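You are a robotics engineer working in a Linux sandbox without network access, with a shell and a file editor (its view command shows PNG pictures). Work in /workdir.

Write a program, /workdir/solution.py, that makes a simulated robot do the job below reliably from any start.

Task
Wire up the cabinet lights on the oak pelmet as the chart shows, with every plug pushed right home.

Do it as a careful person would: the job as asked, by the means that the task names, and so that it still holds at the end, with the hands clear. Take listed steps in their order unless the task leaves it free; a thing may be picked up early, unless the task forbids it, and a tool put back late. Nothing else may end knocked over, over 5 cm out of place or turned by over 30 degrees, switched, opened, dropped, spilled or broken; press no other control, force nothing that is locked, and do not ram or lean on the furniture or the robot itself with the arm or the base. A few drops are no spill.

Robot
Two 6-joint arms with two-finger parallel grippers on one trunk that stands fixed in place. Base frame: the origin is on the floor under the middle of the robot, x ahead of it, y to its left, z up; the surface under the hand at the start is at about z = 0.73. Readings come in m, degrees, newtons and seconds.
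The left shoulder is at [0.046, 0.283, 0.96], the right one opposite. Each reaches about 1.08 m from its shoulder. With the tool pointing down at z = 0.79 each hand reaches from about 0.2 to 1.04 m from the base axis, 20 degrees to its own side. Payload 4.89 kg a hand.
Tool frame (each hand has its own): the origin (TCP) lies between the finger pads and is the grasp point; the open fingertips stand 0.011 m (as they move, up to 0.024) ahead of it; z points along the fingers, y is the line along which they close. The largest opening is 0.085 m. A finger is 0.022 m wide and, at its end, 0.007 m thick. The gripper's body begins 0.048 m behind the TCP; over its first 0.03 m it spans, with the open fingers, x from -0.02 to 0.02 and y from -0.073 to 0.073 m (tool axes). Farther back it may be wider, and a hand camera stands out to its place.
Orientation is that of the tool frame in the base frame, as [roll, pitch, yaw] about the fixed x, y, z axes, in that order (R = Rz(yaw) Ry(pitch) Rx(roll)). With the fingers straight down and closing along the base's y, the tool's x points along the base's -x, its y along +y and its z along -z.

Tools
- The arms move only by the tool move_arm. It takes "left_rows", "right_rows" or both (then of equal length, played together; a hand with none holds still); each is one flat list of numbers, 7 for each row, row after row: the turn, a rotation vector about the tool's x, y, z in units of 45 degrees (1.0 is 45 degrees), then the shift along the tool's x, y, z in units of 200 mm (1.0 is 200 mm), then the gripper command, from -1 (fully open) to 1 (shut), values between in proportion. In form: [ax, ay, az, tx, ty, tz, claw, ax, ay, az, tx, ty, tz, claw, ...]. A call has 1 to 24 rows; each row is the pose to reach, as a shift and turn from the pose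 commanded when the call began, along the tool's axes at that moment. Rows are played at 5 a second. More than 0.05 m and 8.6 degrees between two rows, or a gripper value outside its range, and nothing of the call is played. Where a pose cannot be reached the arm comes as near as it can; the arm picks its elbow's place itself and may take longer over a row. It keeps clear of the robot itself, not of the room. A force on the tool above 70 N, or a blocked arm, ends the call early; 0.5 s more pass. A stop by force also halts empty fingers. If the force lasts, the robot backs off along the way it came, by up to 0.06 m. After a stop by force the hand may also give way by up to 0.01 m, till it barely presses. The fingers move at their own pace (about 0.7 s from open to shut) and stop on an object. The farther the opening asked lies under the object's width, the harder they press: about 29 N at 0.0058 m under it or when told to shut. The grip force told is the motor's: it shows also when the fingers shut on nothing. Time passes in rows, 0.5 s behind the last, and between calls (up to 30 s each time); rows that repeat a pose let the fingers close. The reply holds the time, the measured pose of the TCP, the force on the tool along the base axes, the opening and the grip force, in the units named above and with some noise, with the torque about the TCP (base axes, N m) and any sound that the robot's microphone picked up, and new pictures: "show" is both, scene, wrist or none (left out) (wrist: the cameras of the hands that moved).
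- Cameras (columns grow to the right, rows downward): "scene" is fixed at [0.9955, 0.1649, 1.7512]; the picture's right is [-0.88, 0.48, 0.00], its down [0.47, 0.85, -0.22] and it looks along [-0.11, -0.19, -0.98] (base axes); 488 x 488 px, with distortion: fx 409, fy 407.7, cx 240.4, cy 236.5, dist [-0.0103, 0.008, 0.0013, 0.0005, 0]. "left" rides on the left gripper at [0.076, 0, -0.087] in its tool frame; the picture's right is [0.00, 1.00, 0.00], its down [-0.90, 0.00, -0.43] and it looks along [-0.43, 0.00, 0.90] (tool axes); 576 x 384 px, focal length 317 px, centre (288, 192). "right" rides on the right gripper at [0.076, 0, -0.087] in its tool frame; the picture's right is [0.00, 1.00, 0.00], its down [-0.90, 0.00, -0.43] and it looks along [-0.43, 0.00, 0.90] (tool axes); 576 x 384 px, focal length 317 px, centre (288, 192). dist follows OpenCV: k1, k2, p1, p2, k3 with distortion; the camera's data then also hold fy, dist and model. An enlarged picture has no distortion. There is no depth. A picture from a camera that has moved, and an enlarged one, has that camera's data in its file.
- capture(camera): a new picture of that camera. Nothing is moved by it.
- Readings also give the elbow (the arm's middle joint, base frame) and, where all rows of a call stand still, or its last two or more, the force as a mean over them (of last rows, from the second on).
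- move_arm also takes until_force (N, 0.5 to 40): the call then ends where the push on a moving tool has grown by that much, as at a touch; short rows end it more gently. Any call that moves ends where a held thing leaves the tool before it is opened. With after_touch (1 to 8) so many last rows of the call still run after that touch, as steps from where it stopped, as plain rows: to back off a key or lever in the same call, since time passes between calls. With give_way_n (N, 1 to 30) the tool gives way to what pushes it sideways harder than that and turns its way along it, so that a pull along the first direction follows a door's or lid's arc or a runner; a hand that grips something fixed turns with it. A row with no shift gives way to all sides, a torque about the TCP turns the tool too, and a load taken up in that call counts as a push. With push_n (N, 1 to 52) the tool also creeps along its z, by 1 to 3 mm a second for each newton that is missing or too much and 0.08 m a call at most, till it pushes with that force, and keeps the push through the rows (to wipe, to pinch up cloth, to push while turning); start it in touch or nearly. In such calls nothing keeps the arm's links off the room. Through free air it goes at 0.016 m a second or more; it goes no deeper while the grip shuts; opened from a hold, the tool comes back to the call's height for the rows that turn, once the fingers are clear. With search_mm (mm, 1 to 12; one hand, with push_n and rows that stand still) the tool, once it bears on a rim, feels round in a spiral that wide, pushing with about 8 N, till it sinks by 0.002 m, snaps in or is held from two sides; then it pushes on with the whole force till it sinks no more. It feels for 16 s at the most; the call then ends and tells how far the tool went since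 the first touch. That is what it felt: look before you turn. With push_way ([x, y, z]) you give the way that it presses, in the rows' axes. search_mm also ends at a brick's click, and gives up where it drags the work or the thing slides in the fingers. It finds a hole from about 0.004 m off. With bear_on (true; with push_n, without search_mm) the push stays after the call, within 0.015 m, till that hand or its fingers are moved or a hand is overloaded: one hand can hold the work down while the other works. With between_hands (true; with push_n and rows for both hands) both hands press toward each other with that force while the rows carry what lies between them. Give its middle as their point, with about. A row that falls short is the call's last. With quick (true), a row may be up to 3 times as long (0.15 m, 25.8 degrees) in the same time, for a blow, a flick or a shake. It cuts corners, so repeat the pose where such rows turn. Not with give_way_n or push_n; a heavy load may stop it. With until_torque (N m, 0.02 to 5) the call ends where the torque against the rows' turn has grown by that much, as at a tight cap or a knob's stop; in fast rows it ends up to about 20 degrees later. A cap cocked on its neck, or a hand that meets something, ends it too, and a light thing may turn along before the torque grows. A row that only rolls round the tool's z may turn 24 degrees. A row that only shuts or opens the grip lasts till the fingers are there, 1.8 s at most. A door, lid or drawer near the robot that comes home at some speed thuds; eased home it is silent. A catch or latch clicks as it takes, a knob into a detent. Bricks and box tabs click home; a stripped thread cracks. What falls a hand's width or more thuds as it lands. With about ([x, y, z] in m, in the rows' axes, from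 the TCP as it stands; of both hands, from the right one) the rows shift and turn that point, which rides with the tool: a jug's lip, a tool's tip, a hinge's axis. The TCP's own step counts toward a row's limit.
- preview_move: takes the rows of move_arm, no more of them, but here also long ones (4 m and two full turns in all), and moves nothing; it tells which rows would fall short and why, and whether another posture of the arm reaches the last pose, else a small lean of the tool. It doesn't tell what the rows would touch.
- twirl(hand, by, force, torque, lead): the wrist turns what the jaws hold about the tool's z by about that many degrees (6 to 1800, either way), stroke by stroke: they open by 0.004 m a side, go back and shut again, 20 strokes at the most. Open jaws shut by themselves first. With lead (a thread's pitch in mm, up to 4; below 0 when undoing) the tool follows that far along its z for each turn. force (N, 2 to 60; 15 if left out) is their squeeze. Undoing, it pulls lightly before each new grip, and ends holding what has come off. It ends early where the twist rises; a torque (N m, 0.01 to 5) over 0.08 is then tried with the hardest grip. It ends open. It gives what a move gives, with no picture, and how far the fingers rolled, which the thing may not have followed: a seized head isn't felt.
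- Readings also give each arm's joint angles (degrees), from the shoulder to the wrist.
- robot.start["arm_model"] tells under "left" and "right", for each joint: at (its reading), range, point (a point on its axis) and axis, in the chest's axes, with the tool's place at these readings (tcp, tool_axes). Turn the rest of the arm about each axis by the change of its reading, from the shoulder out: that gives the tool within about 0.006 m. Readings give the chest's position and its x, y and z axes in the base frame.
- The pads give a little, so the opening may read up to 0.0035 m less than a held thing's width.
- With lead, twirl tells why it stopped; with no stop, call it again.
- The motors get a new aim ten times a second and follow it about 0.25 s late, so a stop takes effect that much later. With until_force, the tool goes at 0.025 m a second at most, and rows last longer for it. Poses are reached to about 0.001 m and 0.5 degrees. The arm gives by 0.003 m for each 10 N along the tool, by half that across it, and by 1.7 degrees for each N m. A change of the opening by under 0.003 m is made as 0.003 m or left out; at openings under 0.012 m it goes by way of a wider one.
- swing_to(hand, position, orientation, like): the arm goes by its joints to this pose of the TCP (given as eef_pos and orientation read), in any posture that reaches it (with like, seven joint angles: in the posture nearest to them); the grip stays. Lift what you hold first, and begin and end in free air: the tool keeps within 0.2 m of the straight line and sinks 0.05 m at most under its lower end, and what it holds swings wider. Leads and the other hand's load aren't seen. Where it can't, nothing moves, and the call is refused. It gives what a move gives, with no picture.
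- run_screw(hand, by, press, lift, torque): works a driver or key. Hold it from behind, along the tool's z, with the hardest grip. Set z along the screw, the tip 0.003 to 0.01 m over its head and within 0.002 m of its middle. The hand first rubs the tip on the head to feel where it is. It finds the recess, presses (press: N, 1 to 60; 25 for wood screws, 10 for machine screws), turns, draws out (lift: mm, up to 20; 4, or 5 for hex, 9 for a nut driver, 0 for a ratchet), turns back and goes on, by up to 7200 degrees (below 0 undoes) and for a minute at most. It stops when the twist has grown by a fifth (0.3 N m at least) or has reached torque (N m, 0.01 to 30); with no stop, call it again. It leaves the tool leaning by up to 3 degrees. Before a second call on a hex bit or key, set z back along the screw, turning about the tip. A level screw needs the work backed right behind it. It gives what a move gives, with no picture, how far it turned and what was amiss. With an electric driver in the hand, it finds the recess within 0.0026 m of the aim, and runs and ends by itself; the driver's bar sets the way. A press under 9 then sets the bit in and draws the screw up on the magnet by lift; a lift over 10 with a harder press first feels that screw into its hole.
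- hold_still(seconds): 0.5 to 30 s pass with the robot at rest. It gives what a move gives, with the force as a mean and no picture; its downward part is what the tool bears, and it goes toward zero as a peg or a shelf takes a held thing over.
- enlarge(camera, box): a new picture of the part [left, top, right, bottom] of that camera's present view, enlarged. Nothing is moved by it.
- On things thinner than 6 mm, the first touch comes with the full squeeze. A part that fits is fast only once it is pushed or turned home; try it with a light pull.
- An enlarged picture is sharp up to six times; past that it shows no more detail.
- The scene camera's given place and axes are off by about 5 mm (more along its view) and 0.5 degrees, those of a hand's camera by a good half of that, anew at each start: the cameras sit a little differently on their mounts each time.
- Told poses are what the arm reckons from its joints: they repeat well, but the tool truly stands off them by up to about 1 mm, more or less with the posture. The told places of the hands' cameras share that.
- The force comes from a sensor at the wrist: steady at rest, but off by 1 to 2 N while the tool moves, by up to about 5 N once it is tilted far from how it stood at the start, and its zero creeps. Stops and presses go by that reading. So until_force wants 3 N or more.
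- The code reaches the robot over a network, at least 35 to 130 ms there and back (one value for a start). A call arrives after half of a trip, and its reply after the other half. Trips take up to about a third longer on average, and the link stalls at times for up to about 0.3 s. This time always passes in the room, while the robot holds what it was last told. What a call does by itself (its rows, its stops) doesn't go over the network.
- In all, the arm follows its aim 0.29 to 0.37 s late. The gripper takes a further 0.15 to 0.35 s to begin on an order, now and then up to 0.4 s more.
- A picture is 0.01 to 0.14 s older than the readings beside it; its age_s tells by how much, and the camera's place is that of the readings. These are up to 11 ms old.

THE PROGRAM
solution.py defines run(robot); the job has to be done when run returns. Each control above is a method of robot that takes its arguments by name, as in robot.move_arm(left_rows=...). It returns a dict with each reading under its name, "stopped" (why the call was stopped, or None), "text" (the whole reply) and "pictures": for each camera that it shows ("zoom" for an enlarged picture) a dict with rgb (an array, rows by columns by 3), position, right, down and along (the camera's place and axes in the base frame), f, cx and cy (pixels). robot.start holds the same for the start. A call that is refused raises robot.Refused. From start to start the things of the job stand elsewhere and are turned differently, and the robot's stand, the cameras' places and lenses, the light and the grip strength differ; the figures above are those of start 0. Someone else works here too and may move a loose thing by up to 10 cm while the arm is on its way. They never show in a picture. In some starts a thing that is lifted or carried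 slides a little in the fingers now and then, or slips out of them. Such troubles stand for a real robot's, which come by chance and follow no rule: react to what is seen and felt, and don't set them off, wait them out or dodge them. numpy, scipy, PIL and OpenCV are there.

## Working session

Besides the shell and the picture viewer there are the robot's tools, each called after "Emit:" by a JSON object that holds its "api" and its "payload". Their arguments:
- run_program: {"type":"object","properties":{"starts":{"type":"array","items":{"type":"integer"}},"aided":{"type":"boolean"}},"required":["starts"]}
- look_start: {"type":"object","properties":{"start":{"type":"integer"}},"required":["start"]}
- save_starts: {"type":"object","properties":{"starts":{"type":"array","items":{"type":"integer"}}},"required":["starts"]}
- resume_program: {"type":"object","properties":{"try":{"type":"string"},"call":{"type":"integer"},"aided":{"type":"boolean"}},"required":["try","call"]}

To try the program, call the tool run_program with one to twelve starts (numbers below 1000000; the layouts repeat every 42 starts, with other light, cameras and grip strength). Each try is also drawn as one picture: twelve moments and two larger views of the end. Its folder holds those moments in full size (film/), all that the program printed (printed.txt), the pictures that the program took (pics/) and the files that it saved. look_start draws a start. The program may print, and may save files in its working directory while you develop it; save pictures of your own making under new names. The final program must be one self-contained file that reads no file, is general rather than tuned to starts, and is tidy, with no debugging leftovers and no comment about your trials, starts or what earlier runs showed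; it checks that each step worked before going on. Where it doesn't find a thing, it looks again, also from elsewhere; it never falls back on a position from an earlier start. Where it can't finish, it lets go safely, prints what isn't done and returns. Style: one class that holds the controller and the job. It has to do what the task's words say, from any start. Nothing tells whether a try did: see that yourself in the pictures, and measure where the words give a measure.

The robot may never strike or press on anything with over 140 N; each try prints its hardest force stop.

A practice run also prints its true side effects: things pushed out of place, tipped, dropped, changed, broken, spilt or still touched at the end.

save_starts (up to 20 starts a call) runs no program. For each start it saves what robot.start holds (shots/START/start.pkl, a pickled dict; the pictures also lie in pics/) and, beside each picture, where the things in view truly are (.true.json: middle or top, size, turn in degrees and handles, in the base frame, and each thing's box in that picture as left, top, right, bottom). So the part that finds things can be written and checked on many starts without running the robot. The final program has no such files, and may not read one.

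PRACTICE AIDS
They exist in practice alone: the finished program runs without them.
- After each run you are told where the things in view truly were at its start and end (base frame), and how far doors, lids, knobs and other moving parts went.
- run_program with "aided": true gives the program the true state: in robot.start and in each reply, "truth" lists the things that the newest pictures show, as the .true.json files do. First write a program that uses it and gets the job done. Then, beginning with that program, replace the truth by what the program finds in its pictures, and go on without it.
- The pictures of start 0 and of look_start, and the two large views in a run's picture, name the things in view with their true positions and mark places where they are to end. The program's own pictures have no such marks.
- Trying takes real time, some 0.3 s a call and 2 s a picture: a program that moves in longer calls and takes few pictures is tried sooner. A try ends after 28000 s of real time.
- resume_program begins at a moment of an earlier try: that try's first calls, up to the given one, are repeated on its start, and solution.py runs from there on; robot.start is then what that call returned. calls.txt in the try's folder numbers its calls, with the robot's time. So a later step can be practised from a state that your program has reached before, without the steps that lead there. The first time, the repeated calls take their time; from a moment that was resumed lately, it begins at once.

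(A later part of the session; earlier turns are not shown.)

```bash
cd /workdir && wc -l src/*.py && cat src/00_head.py src/10_motion.py
```

```text
  149 src/00_head.py
  133 src/05_shapes.py
  207 src/10_motion.py
  191 src/20_pelmet.py
  193 src/30_leads.py
  369 src/40_handling.py
  130 src/50_job.py
 1372 total
"""Wire up the cabinet lights: read the chart, then plug in each lead, one end after the other."""
import functools
import itertools
from types import SimpleNamespace as Record

import cv2
import numpy as np
from scipy import ndimage
from scipy.optimize import least_squares
from scipy.spatial import cKDTree
from scipy.spatial.transform import Rotation

HANDS = ("left", "right")
UP = np.array([0.0, 0.0, 1.0])
TABLE = 0.73  # about; measured once the sockets are found

# The hand (m).
FULL_OPENING = 0.085
FINGERTIP = 0.024  # ahead of the TCP when nearly shut
PAD = 0.011  # half a finger's width
CAMERA_PLACE = np.array([0.076, 0.0, -0.087])
CAMERA_AXES = np.array([[0.0, -0.903, -0.43], [1.0, 0.0, 0.0], [0.0, -0.43, 0.903]])
CAMERA_SIZE = np.array([576, 384])
CAMERA_FOCUS = 317
CLEAR_SIGHT = np.array([-0.24, 0.0, 0.97])  # the middle of what the camera sees past the fingers
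ARM_CLEARANCE = 0.078  # from a link's axis to the chart
ELBOW_CLEARANCE = 0.103
HAND_CLEARANCE = 0.19  # from one hand to the other
ARM_GIVE = 0.0003  # for each newton
WRIST_GIVE = np.radians(1.7)  # for each newton metre

# The workplace (m, along the pelmet from the middle of its sockets, and out from its face).
WORK_ALONG = (-0.48, 0.45)
WORK_OUT = (0.003, 0.41)
ARM_ALONG = 0.57  # a wall stands past the last lamp

# The parts (m).
SOCKETS = 10
SOCKET_HEIGHT = 0.030
RING_RADIUS = 0.0097
UNIT_HEIGHT = 0.060
LAMP_RADIUS = 0.023
LAMP_SETBACK = 0.034
CHART_HEIGHT = 0.305
BODY = np.array([0.013, 0.006, 0.006])  # half sizes of a plug's body; x runs toward the pin
BODY_ROUNDING = 0.0015
BLOOM = 0.00022  # a bright plug looks this much wider on each side
BOOT_LENGTH = 0.010
PIN_LENGTH = {"red": 0.010, "white": 0.014}
PIN_RADIUS = {"red": 0.0025, "white": 0.0016}
CORD_LENGTH = {"red": 0.29, "white": 0.44}
CORD_RADIUS = 0.0018

PIXEL = 0.0005  # of rectified pictures (m)
STRIDE = 0.003  # between the points of a traced cord (m)
CERTAIN = 20  # the margin in cost by which a pairing of plugs has to beat the next best
DETOUR = 8  # the cost of first bringing a plug into the open, against plugging it in from where it lies


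def unit(v):
    return v / np.linalg.norm(v, axis=-1, keepdims=True)


def turn(vector):
    """The rotation matrix of a rotation vector."""
    return Rotation.from_rotvec(vector).as_matrix()


def swing(a, b):
    """The shortest rotation vector that takes direction a to direction b."""
    axis = np.cross(a, b)
    return axis * np.arctan2(np.linalg.norm(axis), a @ b) / (np.linalg.norm(axis) + 1e-12)


def heading(v):
    return np.arctan2(v[1], v[0])


def wrap(angle):
    return (angle + np.pi) % (2 * np.pi) - np.pi


def downward(yaw, pitch=0.0, roll=0.0):
    """Tool axes with the fingers down and x at this heading, then leant about its y and x."""
    return turn(yaw * UP) @ np.diag([1.0, -1.0, -1.0]) @ turn([roll, 0, 0]) @ turn([0, pitch, 0])


def project(view, points):
    local = (points - view.position) @ view.axes
    return local[..., :2] / np.maximum(local[..., 2:], 1e-3) * view.f + view.centre


def rays(view, pixels):
    flat = (pixels - view.centre) / view.f
    return unit(np.concatenate([flat, np.ones_like(flat[..., :1])], -1) @ view.axes.T)


def seen_at(view, points, height):
    """Where the lines of sight through these points meet a level plane."""
    sight = points - view.position
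    return view.position + sight * (height - view.position[2]) / sight[..., 2:]


def remounted(view, mount):
    """The view with its camera turned by mount[:3] and shifted by mount[3:]."""
    return Record(**{**vars(view), "position": view.position + view.axes @ mount[3:],
                     "axes": view.axes @ turn(mount[:3])})


def sample(image, pixels):
    return cv2.remap(image, pixels.astype(np.float32), None, cv2.INTER_LINEAR)


def sheet(origin, across, columns, along, rows, step=PIXEL):
    """A grid of points on a plane, to rectify a picture on."""
    a, b = np.meshgrid(np.arange(*columns, step), np.arange(*rows, step))
    return origin + a[..., None] * across + b[..., None] * along


def peaks(image, template, least):
    """Row, column and score of the places that look like the template, best first."""
    score = cv2.matchTemplate(image, template, cv2.TM_CCOEFF_NORMED)
    half = len(template) // 2
    found = np.argwhere((score > least) & (score == ndimage.maximum_filter(score, 2 * half)))
    return sorted(((i + half, j + half, score[i, j]) for i, j in found), key=lambda p: -p[2])


def depth_inside(mask):
    """How far each pixel of a rectified mask lies from the mask's edge."""
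    return cv2.distanceTransform(np.pad(mask, 1).astype(np.uint8), cv2.DIST_L2, 5)[1:-1, 1:-1] * PIXEL


def morph(mask, operation, size):
    return cv2.morphologyEx(mask.astype(np.uint8), operation, cv2.getStructuringElement(cv2.MORPH_ELLIPSE, (size, size))) > 0


def is_blue(rgb):
    return rgb[..., 2] > 1.25 * rgb[..., 0].astype(np.float32) + 10


def whiteness(rgb):
    return rgb[..., 1:].astype(np.float32).mean(-1)


def redness(rgb):
    r, g, b = np.moveaxis(rgb.astype(np.float32), -1, 0)
    return 255 * (r - g - np.maximum(g - b, 0)) / (r + g + 20)


class Wiring:
    """The controller and the job. A step that can't be done raises RuntimeError."""

    def __init__(self, robot):
        self.robot = robot
        self.state = robot.start
        self.arms = {hand: self.measure_arm(hand) for hand in HANDS}
        self.opening = dict.fromkeys(HANDS, FULL_OPENING)
        self.mount = {hand: np.zeros(6) for hand in HANDS}  # how each camera truly sits
        self.berths = {hand: np.array([0.43, 0.29 * np.sign(arm.base[1]), TABLE + 0.4]) for hand, arm in self.arms.items()}
        self.parked = set()
        self.table = TABLE
        self.origin = self.along = self.out = None  # the pelmet: foot of the sockets' face, its axes
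        self.ridge = None  # the chart's top edge: a point and a direction
        self.sockets = {}  # as each arm reckons them, from the driver to the last lamp
        self.colour, self.far_end = {}, {}  # of the lead that the chart shows at each socket
        self.seated = set()  # the sockets whose plug is home
        self.latched = set()  # those whose plug was heard to snap in
        self.strained = set()  # those whose cord may have been pulled since
        self.tries = [0] * SOCKETS  # how often a plug was offered to each
        self.scene = None  # the latest map of the table
        self.pairs = {colour: [] for colour in CORD_LENGTH}  # where each lead's two plugs were last
        self.handled = []  # where the fingers were sent to grip
        self.snapped = False

    # ---------------------------------------------------------------- the arms

    def measure_arm(self, hand):
        model = self.state["arm_model"][hand]
        points, normal = np.array(model["point"]), unit(np.array(model["axis"][1]))

        def length(a, b):
            return np.linalg.norm(np.cross(points[b] - points[a], normal))

        tool = np.linalg.norm(points[6] - model["tcp"]) + abs((points[5] - points[6]) @ model["axis"][6])
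        return Record(base=points[0] + self.state["chest position"], offsets=(points - points[0]) @ normal,
                      upper=length(1, 3), fore=length(3, 4), tool=tool, limits=np.radians(model["range"]),
                      wrist=abs((points[6] - points[5]) @ model["axis"][5]))

    def posture(self, hand, position, axes):
        """The arm's links and angles at a pose of the tool; None if that is too far away."""
        arm = self.arms[hand]
        centre = position - arm.tool * axes[:, 2] - arm.base
        pan = heading(centre) - np.arcsin(arm.offsets[5] / max(np.hypot(*centre[:2]), 0.2))
        ahead, normal, _ = turn(pan * UP).T
        link = unit(np.cross(axes[:, 2], normal))
        wrist = centre - arm.wrist * link
        r, h = wrist @ ahead, wrist[2]
        cosine = (r * r + h * h - arm.upper ** 2 - arm.fore ** 2) / (2 * arm.upper * arm.fore)
        if abs(cosine) > 1:
            return None
        bend = np.arccos(cosine)
        rise = np.arctan2(h, r) + np.arctan2(arm.fore * np.sin(bend), arm.upper + arm.fore * cosine)
        elbow = arm.upper * (np.cos(rise) * ahead + np.sin(rise) * UP)
        links = np.array([np.linspace(0, elbow, 30) + arm.offsets[1] * normal,
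                          np.linspace(elbow, r * ahead + h * UP, 30)]) + arm.base
        return Record(pan=pan, bend=bend, links=links, twist=np.arctan2(-link @ axes[:, 1], -link @ axes[:, 0]))

    def reachable(self, hand, position, axes, spare=1.0):
        """Whether the arm gets there with some range to spare, clear of the other hand, the chart and the wall."""
        posture = self.posture(hand, position, axes)
        if posture is None or posture.bend < np.radians(10 + 8 * spare):
            return False
        if abs(posture.twist) > self.arms[hand].limits[6, 1] - np.radians(1 + 3 * spare):
            return False
        apart = placed(np.outer([0, 1], CAMERA_PLACE), (position, axes)) - self.berths[HANDS[hand == "left"]]
        margins = [np.hypot(*apart.T[:2]).min() - HAND_CLEARANCE]
        if self.origin is not None:
            margins.append(ARM_ALONG - self.whereabouts(posture.links)[0].max())
        if self.ridge is not None:
            gaps = np.linalg.norm(np.cross(posture.links - self.ridge[0], self.ridge[1]), axis=2)
            margins += [gaps.min() - ARM_CLEARANCE, min(gaps[0, -1], gaps[1, 0]) - ELBOW_CLEARANCE]
        return min(margins) > 0.008 * (spare - 1)

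    def pose(self, hand):
        axes = Rotation.from_euler("xyz", self.state[hand + "_orientation"], degrees=True).as_matrix()
        return np.array(self.state[hand + "_eef_pos"]), axes

    def force(self, hand):
        return np.array(self.state[hand + "_force"])

    def play(self, hand, poses, **options):
        """Run through these poses, one a row. Returns why the arm stopped early, or None."""
        self.parked.discard(hand)
        position, axes = self.pose(hand)
        claw = 1 - 2 * self.opening[hand] / FULL_OPENING
        for first in range(0, len(poses), 24):
            batch = poses[first:first + 24]
            rows = [[*Rotation.from_matrix(axes.T @ a).as_rotvec(degrees=True) / 45,
                     *axes.T @ (p - position) / 0.2, claw] for p, a in batch]
            try:
                self.state = self.robot.move_arm(**{hand + "_rows": np.ravel(rows).tolist()}, **options)
            except self.robot.Refused as refusal:
                raise RuntimeError(refusal) from refusal
            self.snapped |= "snap" in str(self.state.get("heard"))
            if self.state["stopped"]:
                break
            position, axes = batch[-1]
        return self.state["stopped"]

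    def yaw(self, hand, position, axes):
        """The tool's heading, counted within the range that the wrist can turn through."""
        posture = self.posture(hand, position, axes)
        near = np.pi + (posture.pan + posture.twist if posture else 0)
        return near + wrap(heading(turn(swing(axes[:, 2], -UP)) @ axes[:, 0]) - near)

    def line(self, hand, start, end, step):
        """Poses from start to end, turning the way that the wrist's range allows."""
        a, b = (np.r_[pose[0], swing(-UP, pose[1][:, 2]), self.yaw(hand, *pose)] for pose in (start, end))
        count = int(max(np.linalg.norm((b - a)[:3]) / step, np.linalg.norm((b - a)[3:]) / np.radians(7.5))) + 1
        return [(x[:3], turn(x[3:6]) @ downward(x[6])) for x in np.linspace(a, b, count + 1)[1:]]

    def move(self, hand, *goals, step=0.045, rest=1, **options):
        """Go through the goals in straight lines. Only a stop that was asked for is returned."""
        stations = [self.pose(hand), *goals]
        poses = [pose for a, b in zip(stations, goals) for pose in self.line(hand, a, b, step)]
        clear = [self.reachable(hand, *pose, spare=0) for pose in poses]
        if not all(clear[np.argmax(clear):]):
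            raise RuntimeError(f"the {hand} arm has no clear way")
        stopped = self.play(hand, poses + poses[-1:] * rest, **options)
        if stopped and not options:
            raise RuntimeError(stopped)
        return stopped

    def shift(self, hand, by, **options):
        position, axes = self.pose(hand)
        return self.move(hand, (position + by, axes), **options)

    def travel(self, hand, position, axes, step=0.04, **options):
        """Bring a hand to a pose, bending the way inward where the straight line is out of reach."""
        way = []
        for place, attitude in self.line(hand, self.pose(hand), (position, axes), step):
            places = np.linspace(place, [0.55, 0.3 * self.arms[hand].base[1], place[2]], 60)
            way.append((next((p for p in places if self.reachable(hand, p, attitude, spare=0.5)), place), attitude))
        return self.move(hand, *way, step=1.1 * step, **options)

    def set_fingers(self, hand, opening):
        self.opening[hand] = opening
        self.play(hand, [self.pose(hand)] * 2)
        return self.state[hand + "_opening"]

    def park(self, hand):
        if hand not in self.parked:
            self.travel(hand, self.berths[hand], downward(np.pi), rest=0)
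            self.parked.add(hand)

    def use(self, hand):
        """Make room for this hand."""
        self.park(HANDS[hand == "left"])

    # ---------------------------------------------------------------- the cameras

    def picture(self, hand, box=None):
        reply = self.robot.enlarge(camera=hand, box=box) if box else self.robot.capture(camera=hand)
        shot = next(iter(reply["pictures"].values()))
        axes = Rotation.from_matrix(np.transpose([shot["right"], shot["down"], shot["along"]])).as_matrix()
        view = Record(rgb=np.asarray(shot["rgb"], np.uint8), position=np.array(shot["position"]), axes=axes,
                      f=shot["f"], centre=np.array([shot["cx"], shot["cy"]]) - 0.5,
                      tool=self.pose(hand), opening=self.state[hand + "_opening"])
        return remounted(view, self.mount[hand])

    def mosaic(self, hand, zoom, rows, top=0):
        """A band across the hand camera's view, put together from enlarged pictures."""
        whole = self.picture(hand).rgb
        height, width = whole.shape[0] // zoom, whole.shape[1] // zoom
        tiles = []
        for y, x in itertools.product(range(top, top + rows * height, height), range(0, zoom * width, width)):
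            tile = self.picture(hand, [x, y, x + width, y + height])
            small = cv2.resize(tile.rgb, (width, height), interpolation=cv2.INTER_AREA)
            gain = np.median((whole[y:y + height, x:x + width] + 1.0) / (small + 1.0), (0, 1))
            tile.rgb = np.clip(tile.rgb * gain, 0, 255).astype(np.uint8)  # each has its own exposure
            tiles.append(tile)
        rgb = np.vstack([np.hstack([tile.rgb for tile in tiles[i:i + zoom]]) for i in range(0, len(tiles), zoom)])
        return Record(**{**vars(tiles[0]), "rgb": rgb})

    def close_up(self, hand, point, zoom):
        """An enlarged picture round this point."""
        x, y, z = (placed(point, inverse(self.pose(hand))) - CAMERA_PLACE) @ CAMERA_AXES
        size = CAMERA_SIZE // zoom
        corner = np.clip(CAMERA_FOCUS * np.array([x, y]) / z + (CAMERA_SIZE - size) / 2, 0, CAMERA_SIZE - size)
        return self.picture(hand, np.r_[corner, corner + size].astype(int).tolist())

    @staticmethod
    def vantage(eye, target, yaw=np.pi):
        """The tool's pose that puts its camera at eye, with target in clear sight."""
        axes = downward(yaw)
        axes = turn(swing(axes @ CLEAR_SIGHT, unit(target - eye))) @ axes
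        return eye - axes @ CAMERA_PLACE, axes

    def look_from(self, hand, poses):
        """Go to the first of these poses that the arm reaches; False if there is none."""
        for pose in poses:
            if self.reachable(hand, *pose, spare=1.5):
                self.use(hand)
                self.opening[hand] = FULL_OPENING
                self.travel(hand, *pose, rest=2)
                return True
        return False

    def spot(self, along, out, up=0.0):
        """A point given along the pelmet, out from its face and up from the table."""
        return self.origin + along * self.along + out * self.out + up * UP

    def whereabouts(self, points):
        """How far points lie along the pelmet, and out from its face."""
        return (points - self.origin) @ self.along, (points - self.origin) @ self.out
```

```bash
cd /workdir && cat src/05_shapes.py src/20_pelmet.py
```

```text
def box_corners(xs, ys, zs):
    return np.array(list(itertools.product(xs, ys, zs)))


def finger_boxes(opening):
    """The corners of two boxes round the fingers, in the tool's frame."""
    tip = np.interp(opening, [0.03, FULL_OPENING], [FINGERTIP, 0.013])
    return [box_corners((-PAD, PAD), side * (opening / 2 + np.array([-0.001, 0.02])), (-0.02, tip)) for side in (-1, 1)]


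@functools.cache
def plug_parts(colour):
    """Points whose convex hulls are a plug's body, boot and pin, and the start of its cord."""
    angle = np.linspace(0, 2 * np.pi, 24, endpoint=False)

    def lathe(*profile):
        return np.vstack([np.c_[np.full(24, x), r * np.cos(angle), r * np.sin(angle)] for x, r in profile])

    ball = BODY_ROUNDING * lathe(*zip(np.cos(angle[:13]), np.sin(angle[:13])))
    corners = box_corners(*np.outer(BODY - BODY_ROUNDING, [-1, 1]))
    tail, tip, radius = -BODY[0] - BOOT_LENGTH, BODY[0] + PIN_LENGTH[colour], PIN_RADIUS[colour]
    return {"body": np.vstack([corner + ball[(ball * corner > -1e-12).all(1)] for corner in corners]),
            "boot": lathe((-BODY[0], 0.004), (tail, 0.0023)),
            "pin": lathe((BODY[0], radius), (tip - 0.002, radius), (tip, radius - 0.0008)),
            "cord": lathe((tail, 0.0023), (tail - 0.004, 0.0023))}


def placed(points, pose):
    return pose[0] + points @ pose[1].T


def compose(outer, inner):
    return placed(inner[0], outer), outer[1] @ inner[1]


def inverse(pose):
    return -pose[0] @ pose[1], pose[1].T


def squared(hold):
    """A plug's pose in the tool's frame once the pads have centred it and lie flat on its sides."""
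    pin = unit(hold[1][:, 0] * [1, 0, 1])
    side = np.array([0, -np.sign(pin[0]), 0])
    return hold[0] * [1, 0, 1], np.transpose([pin, side, np.cross(pin, side)])


def hull(pixels):
    return cv2.convexHull(pixels.astype(np.float32), returnPoints=False).ravel()


def outside_by(pixels, cloud):
    """How far these pixels lie outside the convex hull of a cloud of pixels."""
    corners = cloud[hull(cloud)]
    normals = unit((np.roll(corners, -1, 0) - corners) @ [[0, -1], [1, 0]] + 1e-12)
    return (pixels @ normals.T - (corners * normals).sum(1)).max(1)


def outline(view, points, pose, spacing=0.0005):
    """Evenly spaced points of a convex part that lie on its outline, and the outward normals there."""
    pixels = project(view, placed(points, pose))
    order = hull(pixels)
    order = np.r_[order, order[0]]
    run = np.r_[0, np.cumsum(np.linalg.norm(np.diff(pixels[order], axis=0), axis=1))]
    at = np.arange(0, run[-1], spacing * view.f / np.linalg.norm(pose[0] - view.position))
    rim = np.transpose([np.interp(at, run, column) for column in points[order].T])
    sides = np.diff(pixels[order], axis=0)[np.searchsorted(run, at, "right") - 1]
    return rim, unit(sides @ [[0, -1], [1, 0]])


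def plug_edges(view, colour, pose, reach):
    """For points on the plug's outline: the nearest strong edge in the picture, and its weight."""
    parts = plug_parts(colour)
    scale = view.f / np.linalg.norm(pose[0] - view.position)
    offsets = np.linspace(-1.5 * reach, 1.5 * reach, 61)
    step = offsets[1] - offsets[0]
    found = []
    for name in ("body", "boot"):
        rim, normals = outline(view, parts[name], pose)
        pixels = project(view, placed(rim, pose))
        keep = ((pixels > 4) & (pixels < np.array(view.rgb.shape[1::-1]) - 5)).all(1)
        for other in set(parts) - {name}:
            keep &= outside_by(pixels, project(view, placed(parts[other], pose))) > 0.0007 * scale
        behind = placed(rim, compose(inverse(view.tool), pose))[:, 0] < PAD + 0.001
        for finger in finger_boxes(view.opening):
            keep &= ~behind | (outside_by(pixels, project(view, placed(finger, view.tool))) > 0.0003 * scale)
        if not keep.any():
            continue
        rim, normals, pixels = rim[keep], normals[keep], pixels[keep] + normals[keep] * BLOOM * scale
        rgb = sample(view.rgb.astype(np.float32), pixels[:, None] + normals[:, None] * offsets[:, None] * scale)
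        tone = rgb[..., 0] - rgb[..., 1] if colour == "red" else whiteness(rgb)
        slope = -ndimage.gaussian_filter1d(tone, max(0.00012, 0.7 / scale) / step, order=1)
        summit = slope * (slope == ndimage.maximum_filter1d(slope, 5))
        best = (summit * np.exp(-0.5 * (offsets / reach) ** 2)).argmax(1)
        weight = np.clip(slope[np.arange(len(best)), best] / step / 40000, 0, 1)
        found.append((rim, normals / scale, pixels + normals * offsets[best, None] * scale, weight))
    return [np.concatenate(column) for column in zip(*found)]


def fit_plug(views, colour, guess, freedom, reach=0.002):
    """Fit a plug's outline to pictures. freedom: how far it may shift (mm) and turn (degrees) on its
    own axes. Returns its pose, and how much of its sides or of its ends (the lesser) lies on clear edges."""
    units = np.multiply(freedom, [0.001] * 3 + [np.pi / 180] * 3)

    def pose(x):
        return compose(guess, (x[:3] * units[:3], turn(x[3:6] * units[3:])))

    def errors(x):
        return np.concatenate([((project(view, placed(rim, pose(x))) - edge) * normals).sum(1) + BLOOM * (1 + swell / 4)
                               for (view, (rim, normals, edge, _)), swell in zip(edges, x[6:])])

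    x = np.zeros(6 + len(views))
    for near in (reach, 0.7 * reach, 0.001, 0.0007):
        edges = [(view, found) for view in views if (found := plug_edges(view, colour, pose(x), near))]
        if not edges:
            return guess, 0.0
        rim, _, _, weight = map(np.concatenate, zip(*(found for _, found in edges)))
        x = least_squares(lambda x: np.r_[weight * np.arctan(errors(x) / (0.5 * near)), x], x).x
    clear = (abs(errors(x)) < 0.0005) & (weight > 0.4)
    at_end = abs(abs(rim[:, 0]) - BODY[0]) < 0.0005
    return pose(x), min(clear[part].sum() / (part.sum() + 1) for part in (at_end, ~at_end))


def gripper_clearance(points, pose, opening):
    """The least distance from these points to the fingers, their linkage and the hand's camera."""
    x, y, z = ((points - pose[0]) @ pose[1]).T
    up = FINGERTIP - z
    thick = np.interp(up, [0.025, 0.035, 0.039, 0.09, 0.1], [PAD, 0.014, 0.02, 0.02, 0.045])
    wide = opening / 2 + np.interp(up, [0.004, 0.006, 0.03, 0.045, 0.056, 0.09], [0.008, 0.0135, 0.018, 0.032, 0.037, 0.058])
    fingers = np.maximum.reduce([abs(x) - thick, abs(y) - wide, -up])
    camera = np.maximum.reduce([abs(x - 0.07) - 0.03, abs(y) - 0.03, 0.09 - up])
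    return np.minimum(fingers, camera).min(initial=1.0)


    # ---------------------------------------------------------------- the pelmet and its chart

    def find_pelmet(self):
        for x, y, hand in itertools.product((0.66, 0.5, 0.82), (0.12, 0.3), HANDS):
            target = np.array([x, y * np.sign(self.arms[hand].base[1]), self.table])
            eye = np.array([min(x, 0.62), target[1], self.table + 0.52])
            if self.look_from(hand, [self.vantage(eye, target)]) and self.spot_lamps(self.picture(hand), target):
                return
        raise RuntimeError("the pelmet was not found")

    def spot_lamps(self, view, middle):
        """Set the pelmet's frame from three bright discs in line with the blue distributor."""
        step = 0.001
        grid = sheet(middle + (UNIT_HEIGHT + 0.002) * UP, np.eye(3)[0], (-0.4, 0.4), np.eye(3)[1], (-0.5, 0.5), step)
        rgb = sample(view.rgb, project(view, grid))
        disc = (np.hypot(*np.mgrid[-30:31, -30:31]) * step < LAMP_RADIUS).astype(np.float32)
        discs = [grid[i, j] for i, j, _ in peaks(rgb[..., 2].astype(np.float32), disc, 0.75)[:6]]
        for first, second, third in itertools.permutations(discs, 3):
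            pitch = (third - first) / 2
            if np.linalg.norm(first + pitch - second) > 0.005 or not 0.06 < np.linalg.norm(pitch) < 0.11:
                continue
            along = unit(pitch)
            out = np.cross(along, UP)
            blue = grid[is_blue(rgb)] - first
            blue = blue[(abs(blue @ out) < LAMP_SETBACK) & (abs(blue @ along + 0.15) < 0.12)]
            if len(blue) * step ** 2 > 0.005:
                self.along, self.out = along, out
                self.origin = first - 1.55 * pitch + LAMP_SETBACK * out
                self.origin[2] = self.table
                return True
        return False

    def rings(self, view):
        """The middles of the pale rings round the sockets."""
        grid = sheet(self.spot(0, 0, SOCKET_HEIGHT), self.along, (-0.4, 0.4), UP, (-0.045, 0.045))
        grey = view.rgb.min(2).astype(np.float32)
        radius = np.hypot(*np.mgrid[-23:24, -23:24]) * PIXEL
        template = cv2.GaussianBlur(((radius < RING_RADIUS) & (radius > 0.0028)).astype(np.float32), (0, 0), 1.2)
        angle = np.linspace(0, 2 * np.pi, 48, endpoint=False)
        shape = np.c_[np.cos(angle), np.sin(angle), np.ones(48), np.cos(2 * angle), np.sin(2 * angle)]
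        plane = np.array([self.along, UP])
        radii = RING_RADIUS + np.linspace(-0.0025, 0.0025, 101)
        spokes = (shape[:, :2] @ plane)[:, None] * radii[:, None]
        found = []
        for i, j, _ in peaks(sample(grey, project(view, grid)), template, 0.72):
            middle = grid[i, j]
            for _ in range(2):
                slope = ndimage.gaussian_filter1d(sample(grey, project(view, middle + spokes)), 6, order=1)
                edge = 1000 * (radii[slope.argmin(1)] - RING_RADIUS)
                fit = least_squares(lambda x: shape @ x - edge, np.zeros(5), loss="cauchy", f_scale=0.15)
                middle = middle + fit.x[:2] @ plane / 1000
            if np.percentile(abs(fit.fun), 80) < 0.35 and abs(fit.x[2]) < 2 and np.hypot(*fit.x[3:]) < 0.7:
                found.append(seen_at(view, middle, self.table + SOCKET_HEIGHT))
        return found

    def view_sockets(self, hand, distance):
        """Pictures of this hand's part of the pelmet from many sides, with the wrist turned many ways."""
        side = np.sign((self.arms[hand].base - self.origin) @ self.along)
        plans = []
        for along, degrees in ((0.19, -35), (0.0, -45), (0.08, -95), (0.08, 95), (0.0, 45), (0.19, 35)):
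            yaw = heading(self.out) + np.radians(degrees)
            target = self.spot(0.02 + side * along, 0, SOCKET_HEIGHT)
            aside = (downward(yaw)[:, 0] @ self.along) * self.along * (0.3 if along > 0.1 else 0.85)
            poses = [self.vantage(target + distance * unit(out * self.out + UP + share * aside), target,
                                  yaw + change * np.sign(degrees))
                     for change in (0, 0.3, 0.6) for share in (1, 0.5, 0) for out in (1.1, 0.9, 0.7)]
            plans += [pose for pose in poses if self.reachable(hand, *pose, spare=1.5)][:1]
        plans.sort(key=lambda pose: self.posture(hand, *pose).twist)
        return [self.mosaic(hand, 2, 2) for pose in plans if self.look_from(hand, [pose])]

    def adjust(self, hand, views):
        """Find the camera's mounting together with the straight row of sockets that it saw."""
        sightings = [Record(view=view, station=(point - self.origin) @ self.along, pixel=project(mounted, point))
                     for view in views for mounted in [remounted(view, self.mount[hand])]
                     for point in self.rings(mounted)]
        if len(sightings) < 12:
            return np.empty((0, 3))
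        sightings.sort(key=lambda s: s.station)
        stations = np.array([s.station for s in sightings])
        labels = np.r_[0, np.cumsum(np.diff(stations) > 0.018)]
        guess = ndimage.median(stations, labels, np.unique(labels))

        def row(x):
            along = (guess + x[10:])[:, None]
            return self.spot(along, x[6] + x[7] * along, SOCKET_HEIGHT + x[8] + x[9] * along)

        def misfit(x):  # x in mrad and mm
            places = row(x / 1000)
            errors = [project(remounted(s.view, x[:6] / 1000), places[k]) - s.pixel for s, k in zip(sightings, labels)]
            return np.r_[np.ravel(errors) / 0.4, x[:6] / [5, 5, 5, 3, 3, 7]]

        fit = least_squares(misfit, np.zeros(10 + len(guess)), loss="soft_l1")
        agreeing = abs(fit.fun[:-6]).reshape(-1, 2).max(1) < 6
        self.mount[hand] = fit.x[:6] / 1000
        return row(fit.x / 1000)[np.bincount(labels, agreeing) > 1]

    def find_sockets(self):
        views = {hand: [] for hand in HANDS}
        for distance in (0.23, 0.26, 0.21):
            for hand in sorted(HANDS, key=lambda hand: hand in self.parked):
                self.mount[hand] = np.zeros(6)
                views[hand] += self.view_sockets(hand, distance)
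            for _ in range(2):
                complete = self.merge_sockets(*(self.adjust(hand, views[hand]) for hand in HANDS))
            if complete:
                return
        raise RuntimeError("the sockets were not found")

    def merge_sockets(self, left, right):
        """Give each arm the whole row, filling in from the other what it didn't see."""
        shared = np.linalg.norm(left[:, None] - right, axis=2) < 0.008
        if not shared.any() or len(left) + len(right) - shared.sum() != SOCKETS:
            return False
        offset = np.median((left[:, None] - right)[shared], 0)
        rows = np.vstack([left, right[~shared.any(0)] + offset]), np.vstack([right, left[~shared.any(1)] - offset])
        self.sockets = {hand: row[np.argsort(row @ self.along)] for hand, row in zip(HANDS, rows)}
        row = self.sockets["left"] - offset / 2
        self.along = unit((row[-3:] - row[:3]).sum(0) * [1, 1, 0])
        self.out = np.cross(self.along, UP)
        self.origin = row.mean(0) - SOCKET_HEIGHT * UP
        self.table = self.origin[2]
        return True

    def read_chart(self):
        """Note the leads that the chart shows, and where the chart stands."""
        hand = min(HANDS, key=lambda hand: hand in self.parked)
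        side = np.sign((self.arms[hand].base - self.origin) @ self.along)
        views = []
        for along in (0.12, 0.0, -0.07, 0.06, 0.19):
            eyes = [self.spot(0.01 + side * along, out, 0.47) for out in (0.03, -0.02, -0.07, -0.12, 0.1)]
            if self.look_from(hand, [self.vantage(eye, self.spot(0.01, -0.24, 0.13)) for eye in eyes]):
                views.append(self.mosaic(hand, 2, 2))
                grid = self.locate_chart(*views[-2:]) if len(views) > 1 else None
                if grid is not None and (leads := self.drawn_leads(sample(views[-1].rgb, project(views[-1], grid)))):
                    for colour, a, b in leads:
                        self.colour.update({a: colour, b: colour})
                        self.far_end.update({a: b, b: a})
                    return
        raise RuntimeError("the chart could not be read")

    def locate_chart(self, *views):
        """Triangulate the chart's print. Returns a grid over the sheet, top row first."""
        sift = cv2.SIFT_create(2000)
        (marks_a, looks_a), (marks_b, looks_b) = (sift.detectAndCompute(view.rgb, None) for view in views)
        matches = cv2.BFMatcher(crossCheck=True).match(looks_a, looks_b)
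        a = rays(views[0], np.array([marks_a[m.queryIdx].pt for m in matches]))
        b = rays(views[1], np.array([marks_b[m.trainIdx].pt for m in matches]))
        base, across = views[1].position - views[0].position, np.cross(a, b)
        depth = (np.cross(base, b) * across).sum(1) / (across ** 2).sum(1)
        points = views[0].position + a * depth[:, None] - self.origin
        along, out, up = points @ self.along, points @ self.out, points[:, 2]
        good = (abs(unit(across) @ base) < 0.0015) & (abs(along) < 0.3) & (abs(out + 0.3) < 0.18) & (up > 0.01)
        terms = np.c_[np.ones(len(up)), along, up][good]
        if len(terms) < 20:
            return None
        plane = [-0.17, 0, -0.5]
        for loss in ("soft_l1", "cauchy"):
            fit = least_squares(lambda x: terms @ x - out[good], plane, loss=loss, f_scale=0.003)
            plane = fit.x
        if np.sum(abs(fit.fun) < 0.005) < 15:
            return None
        level = unit(self.along + plane[1] * self.out)
        slope = UP + plane[2] * self.out
        slope = unit(slope - level * (slope @ level))
        self.ridge = self.spot(0, plane[0]) + CHART_HEIGHT * slope, level
        return sheet(self.ridge[0], level, (-0.35, 0.35), -slope, (0, CHART_HEIGHT))

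    @staticmethod
    def drawn_leads(rgb):
        """Follow the lines that hang from the chart's row of units, which is in the pelmet's order.
        Returns (colour, socket, socket) for each."""
        boxes = np.flatnonzero(is_blue(rgb).sum(1) * PIXEL > 0.07)
        if len(boxes) == 0 or boxes[-1] > len(rgb) - 100:
            return None
        rgb = rgb[boxes[-1] + 20:]
        grey = cv2.GaussianBlur(rgb[..., 1], (0, 0), 1)
        ink = abs(grey / (cv2.medianBlur(grey, 81) + 1.0) - 1) > 0.1
        ink = cv2.morphologyEx(ink.astype(np.uint8), cv2.MORPH_CLOSE, np.ones((13, 13), np.uint8))
        depth = ink.cumprod(0).sum(0)
        labels, count = ndimage.label(ndimage.binary_closing(depth > 40, iterations=4))
        drops = [np.flatnonzero(labels == k + 1) for k in range(count)]
        drops = [(int(columns.mean()), int(np.median(depth[columns]))) for columns in drops if 5 < len(columns) < 25]
        lines = [(a, b) for (a, deep_a), (b, deep_b) in itertools.combinations(drops, 2)
                 if abs(deep_a - deep_b) < 12
                 and ink[np.linspace(deep_a, deep_b, b - a).astype(int) - 6, np.arange(a, b)].mean() > 0.9]
        ends = sorted(itertools.chain(*lines))
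        if len(set(ends)) != SOCKETS or len(ends) != SOCKETS:
            return None
        return [("red" if redness(rgb[:30, a]).mean() > 55 else "white", ends.index(a), ends.index(b))
                for a, b in lines]
```

```bash
cd /workdir && cat src/30_leads.py src/50_job.py
```

```text
    # ---------------------------------------------------------------- seeing the leads

    def survey(self, attempt):
        """Look down on the leads; each further attempt looks from elsewhere."""
        empty = [k for k in range(SOCKETS) if k not in self.seated]
        wanted = [k for k in empty if self.far_end[k] in self.seated] or empty
        along = 0.6 * self.whereabouts(self.sockets["left"][wanted].mean(0))[0] + (0, 0.09, -0.09, 0.2, -0.2)[attempt % 5]
        eyes = [self.spot(along, out, up) for out, up in ((0.14, 0.55), (0.2, 0.53), (0.08, 0.51), (0.02, 0.46), (0.14, 0.42))]
        poses = [self.vantage(eye, eye + unit(self.spot(along, -0.02) - eye) + unit(self.spot(along, 0.38) - eye))
                 for eye in eyes]
        for pose, hand in itertools.product(poses, sorted(HANDS, key=lambda hand: hand in self.parked)):
            if self.look_from(hand, [pose]):
                return self.top_view(self.mosaic(hand, 3, 2), hand, WORK_ALONG, WORK_OUT)
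        raise RuntimeError("no arm reaches a place to look from")

    def top_view(self, view, hand, alongs, outs):
        """A map of this part of the table, with what is red and what is white on it."""
        outs = max(outs[0], WORK_OUT[0]), outs[1]
        grid = sheet(self.spot(0, 0, 2 * CORD_RADIUS), self.along, alongs, self.out, outs)
        pixels = project(view, grid)
        rgb = cv2.remap(view.rgb, pixels.astype(np.float32), None, cv2.INTER_LINEAR, borderMode=cv2.BORDER_REFLECT)
        seen = ((pixels > 0) & (pixels < view.rgb.shape[1::-1])).all(2)
        for finger in finger_boxes(view.opening):
            seen &= outside_by(pixels.reshape(-1, 2), project(view, placed(finger, view.tool))).reshape(seen.shape) > 0
        masks = {}
        for colour, tone, faintest in (("red", redness(rgb) + 40, 44), ("white", whiteness(rgb), 50)):
            tone = cv2.GaussianBlur(tone, (0, 0), 0.8)
            ground = cv2.medianBlur(np.clip(tone[::4, ::4], 0, 255).astype(np.uint8), 29)
            rise = tone - cv2.resize(ground, tone.shape[::-1])
            mask = (rise > 0.45 * np.maximum(cv2.dilate(rise, np.ones((11, 11))), faintest)) & seen
            mask &= ~masks.get("red", ~seen)
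            _, labels, stats, _ = cv2.connectedComponentsWithStats(mask.astype(np.uint8))
            masks[colour] = mask & (stats[labels, cv2.CC_STAT_AREA] > 60)
        room = depth_inside(seen & ~masks["red"] & ~masks["white"])
        return Record(view=view, hand=hand, grid=grid, seen=seen, masks=masks, room=room)

    def on_map(self, scene, points):
        """Column and row at which points show on the map."""
        corner = scene.grid[0, 0]
        return (seen_at(scene.view, points, corner[2]) - corner) @ np.transpose([self.along, self.out]) / PIXEL

    def off_map(self, scene, pixels):
        return scene.grid[0, 0] + PIXEL * np.asarray(pixels) @ [self.along, self.out]

    def paint(self, image, scene, points, value, corner=(0, 0)):
        pixels = self.on_map(scene, points) - corner
        cv2.fillConvexPoly(image, np.round(16 * pixels[hull(pixels)]).astype(np.int32), value, shift=4)

    def cover(self, scene, colour, pose, margin):
        """The part of the map that a plug covers, widened by so many pixels."""
        image = np.zeros(scene.seen.shape, np.uint8)
        for points in plug_parts(colour).values():
            self.paint(image, scene, placed(points, pose), 1)
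        return cv2.dilate(image, np.ones((2 * margin + 1,) * 2)) > 0

    def home(self, hand, socket):
        """The pose of a plug that is right home in this socket."""
        return self.sockets[hand][socket] + BODY[0] * self.out, turn(heading(-self.out) * UP)

    def looks_taken(self, scene, socket):
        """Whether the map shows a plug in this socket; where it can't tell, what was last known."""
        place = self.cover(scene, self.colour[socket], self.home(scene.hand, socket), 0)
        if not place.any() or not scene.seen[place].all():
            return socket in self.seated
        return (scene.room[place] == 0).mean() > 0.5

    def free_plugs(self, scene, colour):
        """The plugs of this colour that are in no socket, the clearest first."""
        anything = morph(scene.masks["red"] | scene.masks["white"], cv2.MORPH_CLOSE, 3)
        _, labels, stats, _ = cv2.connectedComponentsWithStats(anything.astype(np.uint8))
        corded = stats[:, [cv2.CC_STAT_WIDTH, cv2.CC_STAT_HEIGHT]].max(1) * PIXEL > 0.045
        mask = anything & corded[labels] & morph(scene.masks[colour], cv2.MORPH_CLOSE, 25)  # with glare and crossings
        for socket in self.seated:
            mask &= ~self.cover(scene, self.colour[socket], self.home(scene.hand, socket), 3)
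        thickness = depth_inside(mask)
        thickness[cv2.dilate(thickness, np.ones((61, 61))) > 0.015] = 0
        plugs = []
        for _ in range(20):
            i, j = np.unravel_index(thickness.argmax(), thickness.shape)
            if thickness[i, j] < 0.0048:
                break
            plug = self.match_plug(scene, mask, colour, np.array([j, i]))
            cv2.circle(thickness, (int(j), int(i)), 16, 0, -1)
            if plug.score > 0.55:
                thickness[self.cover(scene, colour, plug.pose, 1)] = 0
                if all(np.linalg.norm(plug.pose[0] - other.pose[0]) > 0.01 for other in plugs):
                    plugs.append(plug)
        loose = sum(self.colour[k] == colour for k in self.colour.keys() - self.seated)
        return sorted(plugs, key=lambda plug: -plug.score)[:loose]

    def match_plug(self, scene, mask, colour, pixel):
        """The plug lying flat whose silhouette fits best near this place on the map."""
        size, play = 72, 22
        padded = np.pad(mask, size + play).astype(np.float32)
        patch = padded[pixel[1]:, pixel[0]:][:2 * (size + play) + 1, :2 * (size + play) + 1]
        position = seen_at(scene.view, self.off_map(scene, pixel), self.table + BODY[2])
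        parts, best = plug_parts(colour), Record(score=-np.inf)
        for yaw in np.radians(np.arange(0, 360, 5)):
            pose = position, turn(yaw * UP)
            template = np.zeros((2 * size + 1,) * 2, np.float32)
            for name, weight in (("cord", 2), ("boot", 2), ("body", 1)):
                self.paint(template, scene, placed(parts[name], pose), weight, pixel - size)
            total = template.sum()
            template[(cv2.dilate(template, np.ones((9, 9))) > 0) & (template == 0)] = -1.2
            _, score, _, where = cv2.minMaxLoc(cv2.matchTemplate(patch, template / total, cv2.TM_CCORR))
            if score > best.score:
                shifted = seen_at(scene.view, self.off_map(scene, pixel + where - play), position[2])
                best = Record(score=score, pose=(shifted, pose[1]), colour=colour, socket=None)
        return best

    def trace_leads(self, scene, colour):
        """The plugs of the unfinished leads of this colour, each with its cord and its mate."""
        unfinished = [k for k in range(SOCKETS) if self.colour[k] == colour and not {k, self.far_end[k]} <= self.seated]
        plugs = self.free_plugs(scene, colour)
        plugs += [Record(pose=self.home(scene.hand, k), colour=colour, socket=k) for k in unfinished if k in self.seated]
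        mask = scene.masks[colour]
        toll = np.where(mask, 1.5 * np.clip(1 - depth_inside(mask) / (0.9 * CORD_RADIUS), 0, 1), 5.0)
        toll[~mask & ~scene.seen] = 1.5
        toll[~mask & morph(scene.masks["white" if colour == "red" else "red"], cv2.MORPH_DILATE, 5)] = 1.0
        for plug in plugs:
            toll[self.cover(scene, colour, plug.pose, 0)] = 0.6
        toll = np.pad(toll[1:-1, 1:-1], 1, constant_values=1.5)
        self.pair_up(plugs, colour, [self.follow_cord(scene, toll, plug, plugs) for plug in plugs], len(unfinished))
        return plugs

    def pair_up(self, plugs, colour, ways, expected):
        """Choose mates by how well a cord joins them and by where the pairs were last."""
        def strayed(*members):
            gaps = [np.linalg.norm([plugs[k].pose[0] for k in members] - pair[::way][:len(members)], axis=1)
                    for pair in self.pairs[colour] for way in (1, -1)]
            return 25 * min(((gap / (gap + 0.02)).sum() for gap in gaps), default=len(members))

        def pairings(rest, unseen):
            if not rest:
                yield 0.0, {}
                return
            a = rest[0]
            for b in rest[unseen == 0:]:
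                own = (min(ways[a][a].cost + 20, 60) + strayed(a) if b == a else
                       min(2 * min(ways[a][b].cost, ways[b][a].cost), 130) + strayed(a, b))
                for cost, mates in pairings([k for k in rest if k not in (a, b)], unseen - (b == a)):
                    yield cost + own, {a: b, b: a, **mates}

        ranked = sorted(pairings(list(range(len(plugs))), expected - len(plugs)), key=lambda pairing: pairing[0])
        least, mates = ranked[0]
        for a, plug in enumerate(plugs):
            plug.mate = plugs[mates[a]] if mates[a] != a else None
            plug.cord = min(ways[a][mates[a]], ways[a][a], key=lambda way: way.cost).path
            plug.certainty = min((cost - least for cost, other in ranked if other[a] != mates[a]), default=np.inf)
        if len(plugs) == expected and all(plug.certainty > CERTAIN for plug in plugs):
            self.pairs[colour] = [np.array([plugs[a].pose[0], plugs[b].pose[0]]) for a, b in mates.items() if a < b]

    def note_move(self, colour, before, after):
        for pair in self.pairs[colour]:
            pair[np.linalg.norm(pair - before, axis=1) < 0.008] = after

    def follow_cord(self, scene, toll, start, plugs):
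        """Beam search for smooth ways of a cord's length: the best to each other plug's tail and,
        in the start's own place, the best with an open end."""
        bends = np.radians([0, -3, 3, -7, 7, -12, 12, -18, 18, -26, 26])
        ends = np.array([self.on_map(scene, placed(np.outer([-BODY[0] - BOOT_LENGTH, 0], [1, 0, 0]), plug.pose))
                         for plug in plugs]) @ [1, 1j]
        tails, inward = ends[:, 0], np.angle(ends[:, 1] - ends[:, 0])
        own = [plug is start for plug in plugs].index(True)
        place, angle, cost = tails[[own]], inward[[own]] + np.pi, np.zeros(1)
        side, veer = (grid.ravel() for grid in np.meshgrid(np.arange(-6, 7, 2), np.radians([-15, 0, 15])))
        place, angle, cost = place + 1j * side * np.exp(1j * angle), angle + veer, (side / 5) ** 2
        history, best = [], [(np.inf, 0, 0)] * len(plugs)
        for count in range(int(1.12 * CORD_LENGTH[start.colour] / STRIDE)):
            parent = np.repeat(np.arange(len(cost)), len(bends))
            angle = (angle[:, None] + bends).ravel()
            place = place[parent] + STRIDE / PIXEL * np.exp(1j * angle)
            cost = (cost[:, None] + (bends / np.radians(14)) ** 2).ravel()
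            cost += ndimage.map_coordinates(toll, [place.imag, place.real], order=1, mode="nearest")
            order = np.argsort(cost)
            cell = np.round(place.real / 2) * 1e6 + np.round(place.imag / 2) * 100 + np.round(wrap(angle) * 8)
            keep = order[np.sort(np.unique(cell[order], return_index=True)[1])[:1500]]
            place, angle, cost = place[keep], angle[keep], cost[keep]
            history.append((place, parent[keep]))
            misfit = (((count + 1) * STRIDE - CORD_LENGTH[start.colour]) / 0.007) ** 2
            for k in range(len(plugs) if misfit < 100 else 0):
                arrival = 0 if k == own else abs(place - tails[k]) ** 2 / 16 + (wrap(angle - inward[k]) / 0.3) ** 2
                total = cost + arrival + misfit
                best[k] = min(best[k], (total.min(), count, total.argmin()))
        ways = []
        for total, count, index in best:
            path = []
            for places, parents in history[count::-1]:
                path.append([places[index].real, places[index].imag])
                index = parents[index]
            ways.append(Record(cost=total, path=self.off_map(scene, path[::-1])))
        return ways

    # ---------------------------------------------------------------- the job

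    def smothering(self, socket, plugs):
        """The cost of burying these plugs under the lead that will hang from this socket."""
        a, b = self.whereabouts(self.sockets["left"][[socket, self.far_end[socket]]])[0]
        sag = np.sqrt(max((CORD_LENGTH[self.colour[socket]] - 0.06) ** 2 - (a - b) ** 2, 0)) / 2
        share = np.linspace(-1, 1, 41)[:, None]
        cord = self.spot((a + b + share * (b - a)) / 2, 0.055 + sag * (1 - abs(share)))
        return sum(np.interp(np.linalg.norm(cord - plug.pose[0], axis=1).min(), [0.02, 0.06], [5, 0]) for plug in plugs)

    def choices(self, plugs, doubt):
        """Which plug may go to which socket next, each with a cost. A pairing counts if its margin beats doubt."""
        loose = [plug for plug in plugs if plug.socket is None]
        for plug, socket in itertools.product(loose, self.colour.keys() - self.seated):
            mate = plug.mate if plug.certainty > doubt else None
            if plug.colour != self.colour[socket]:
                continue
            if mate and mate.socket == self.far_end[socket]:
                yield -25, plug, socket
            free = mate.socket is None if mate else all(p.socket is None for p in plugs if p.colour == plug.colour)
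            if free and self.far_end[socket] not in self.seated:
                mouth = self.sockets["left"][socket]
                cost = 5 * np.linalg.norm(plug.pose[0] - mouth)
                cost += self.smothering(socket, [p for p in loose if p is not plug and p is not mate])
                if mate:
                    mate_on_left = (mate.pose[0] - plug.pose[0]) @ plug.pose[1][:, 1] > 0
                    cost += 3 * (mate_on_left != (self.far_end[socket] < socket))
                    cost += 300 * max(0.07 - np.linalg.norm(mate.pose[0] - mouth - 0.04 * self.out), 0)
                yield cost + 50 * self.whereabouts(plug.pose[0])[1] + 10 * (not mate), plug, socket

    def next_step(self, attempt):
        """The best thing to do with the leads as they lie, as a function to call."""
        colours = sorted({self.colour[k] for k in self.colour.keys() - self.seated})
        plugs = [plug for colour in colours for plug in self.trace_leads(self.scene, colour)]
        for plug in plugs:
            over = [(abs(placed(other.cord, inverse(plug.pose))) < [0.019, 0.009, 1]).all(1).sum() for other in plugs]
            plug.grips, plug.hindrance = {}, self.shyness(plug.pose[0]) + 20 * (max(over) > 7)
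        best = Record(cost=np.inf)

        def consider(cost, hand, place, *action):
            if (cost := cost + (hand in self.parked)) < best.cost:
                best.cost, best.place, best.action = cost, place, functools.partial(*action)

        def consider_tow(cost, hand, cord, anchor, socket):
            if cost + DETOUR < best.cost and (plan := self.best_tow(hand, cord, anchor, socket)):
                consider(cost + DETOUR + plan.cost, hand, plan.tool[0], self.tow, plan)

        choices = sorted(self.choices(plugs, CERTAIN - 3 * attempt), key=lambda choice: choice[0])
        for (cost, plug, socket), hand in itertools.product(choices, HANDS):
            if cost < best.cost:
                if hand not in plug.grips:
                    plug.grips[hand] = self.grips(self.scene, plug, hand)
                grip = self.best_grip(plug.grips[hand], socket)
                consider(cost + grip.total + plug.hindrance, hand, plug.pose[0], self.plug_in, plug, grip, socket)
        for (cost, plug, socket), hand in itertools.product(choices, HANDS):
            consider_tow(cost, hand, plug.cord, self.far_end[socket] in self.seated and plug.mate, socket)
        for plug, hand in itertools.product(plugs, HANDS):
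            if attempt > 1 and plug.socket is not None and not plug.mate:
                consider_tow(0, hand, plug.cord[::-1], plug, self.far_end[plug.socket])
        if best.cost == np.inf:
            raise RuntimeError("no plug that is needed can be taken")
        self.handled.append(best.place)
        return best.action

    def plug_in(self, plug, grip, socket):
        """Put the plug in its socket, or lay it where it can be taken properly."""
        grip = self.take(plug, grip, socket)
        hand = grip.hand
        hold = grip.direct and self.enter(hand, grip.hold, socket)
        if not hold:
            self.note_move(plug.colour, plug.pose[0], self.lay_down(hand, grip.hold, socket))
            return
        self.note_move(plug.colour, plug.pose[0], self.home(hand, socket)[0])
        self.push_home(hand, hold, socket)
        self.let_go(hand)
        self.verify(socket)

    def advance(self, attempt):
        self.scene = self.survey(attempt)
        known = set(self.seated)
        for socket in range(SOCKETS):
            if self.looks_taken(self.scene, socket) != (socket in known):
                self.verify(socket)
        if self.seated == known:
            self.next_step(attempt)()

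    def wire_up(self):
        setbacks = 0
        for _ in range(6 * SOCKETS):
            before = len(self.seated)
            try:
                if before < SOCKETS:
                    self.advance(setbacks)
                else:
                    for socket in range(SOCKETS):
                        self.verify(socket)
                    if len(self.seated) == SOCKETS:
                        return
            except RuntimeError as trouble:
                print(f"Trying again: {trouble}.")
                self.free_hands()
            setbacks = 0 if len(self.seated) > before else setbacks + 1
            if setbacks > 14:
                break
        raise RuntimeError("too many tries failed")

    def free_hands(self):
        for hand in set(HANDS) - self.parked:
            self.put_down(hand)

    def run(self):
        try:
            self.find_pelmet()
            self.read_chart()
            self.find_sockets()
            self.wire_up()
            print("All leads are plugged in as the chart shows.")
        except RuntimeError as trouble:
            empty = [k + 1 for k in range(SOCKETS) if k not in self.seated]
            print(f"Not done, as {trouble}: sockets {empty}, counted from the driver, have no plug home.")
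        try:
            self.free_hands()
            for hand in HANDS:
                self.park(hand)
        except RuntimeError as trouble:
            print(f"The hands could not be drawn clear: {trouble}.")


def run(robot):
    Wiring(robot).run()
```

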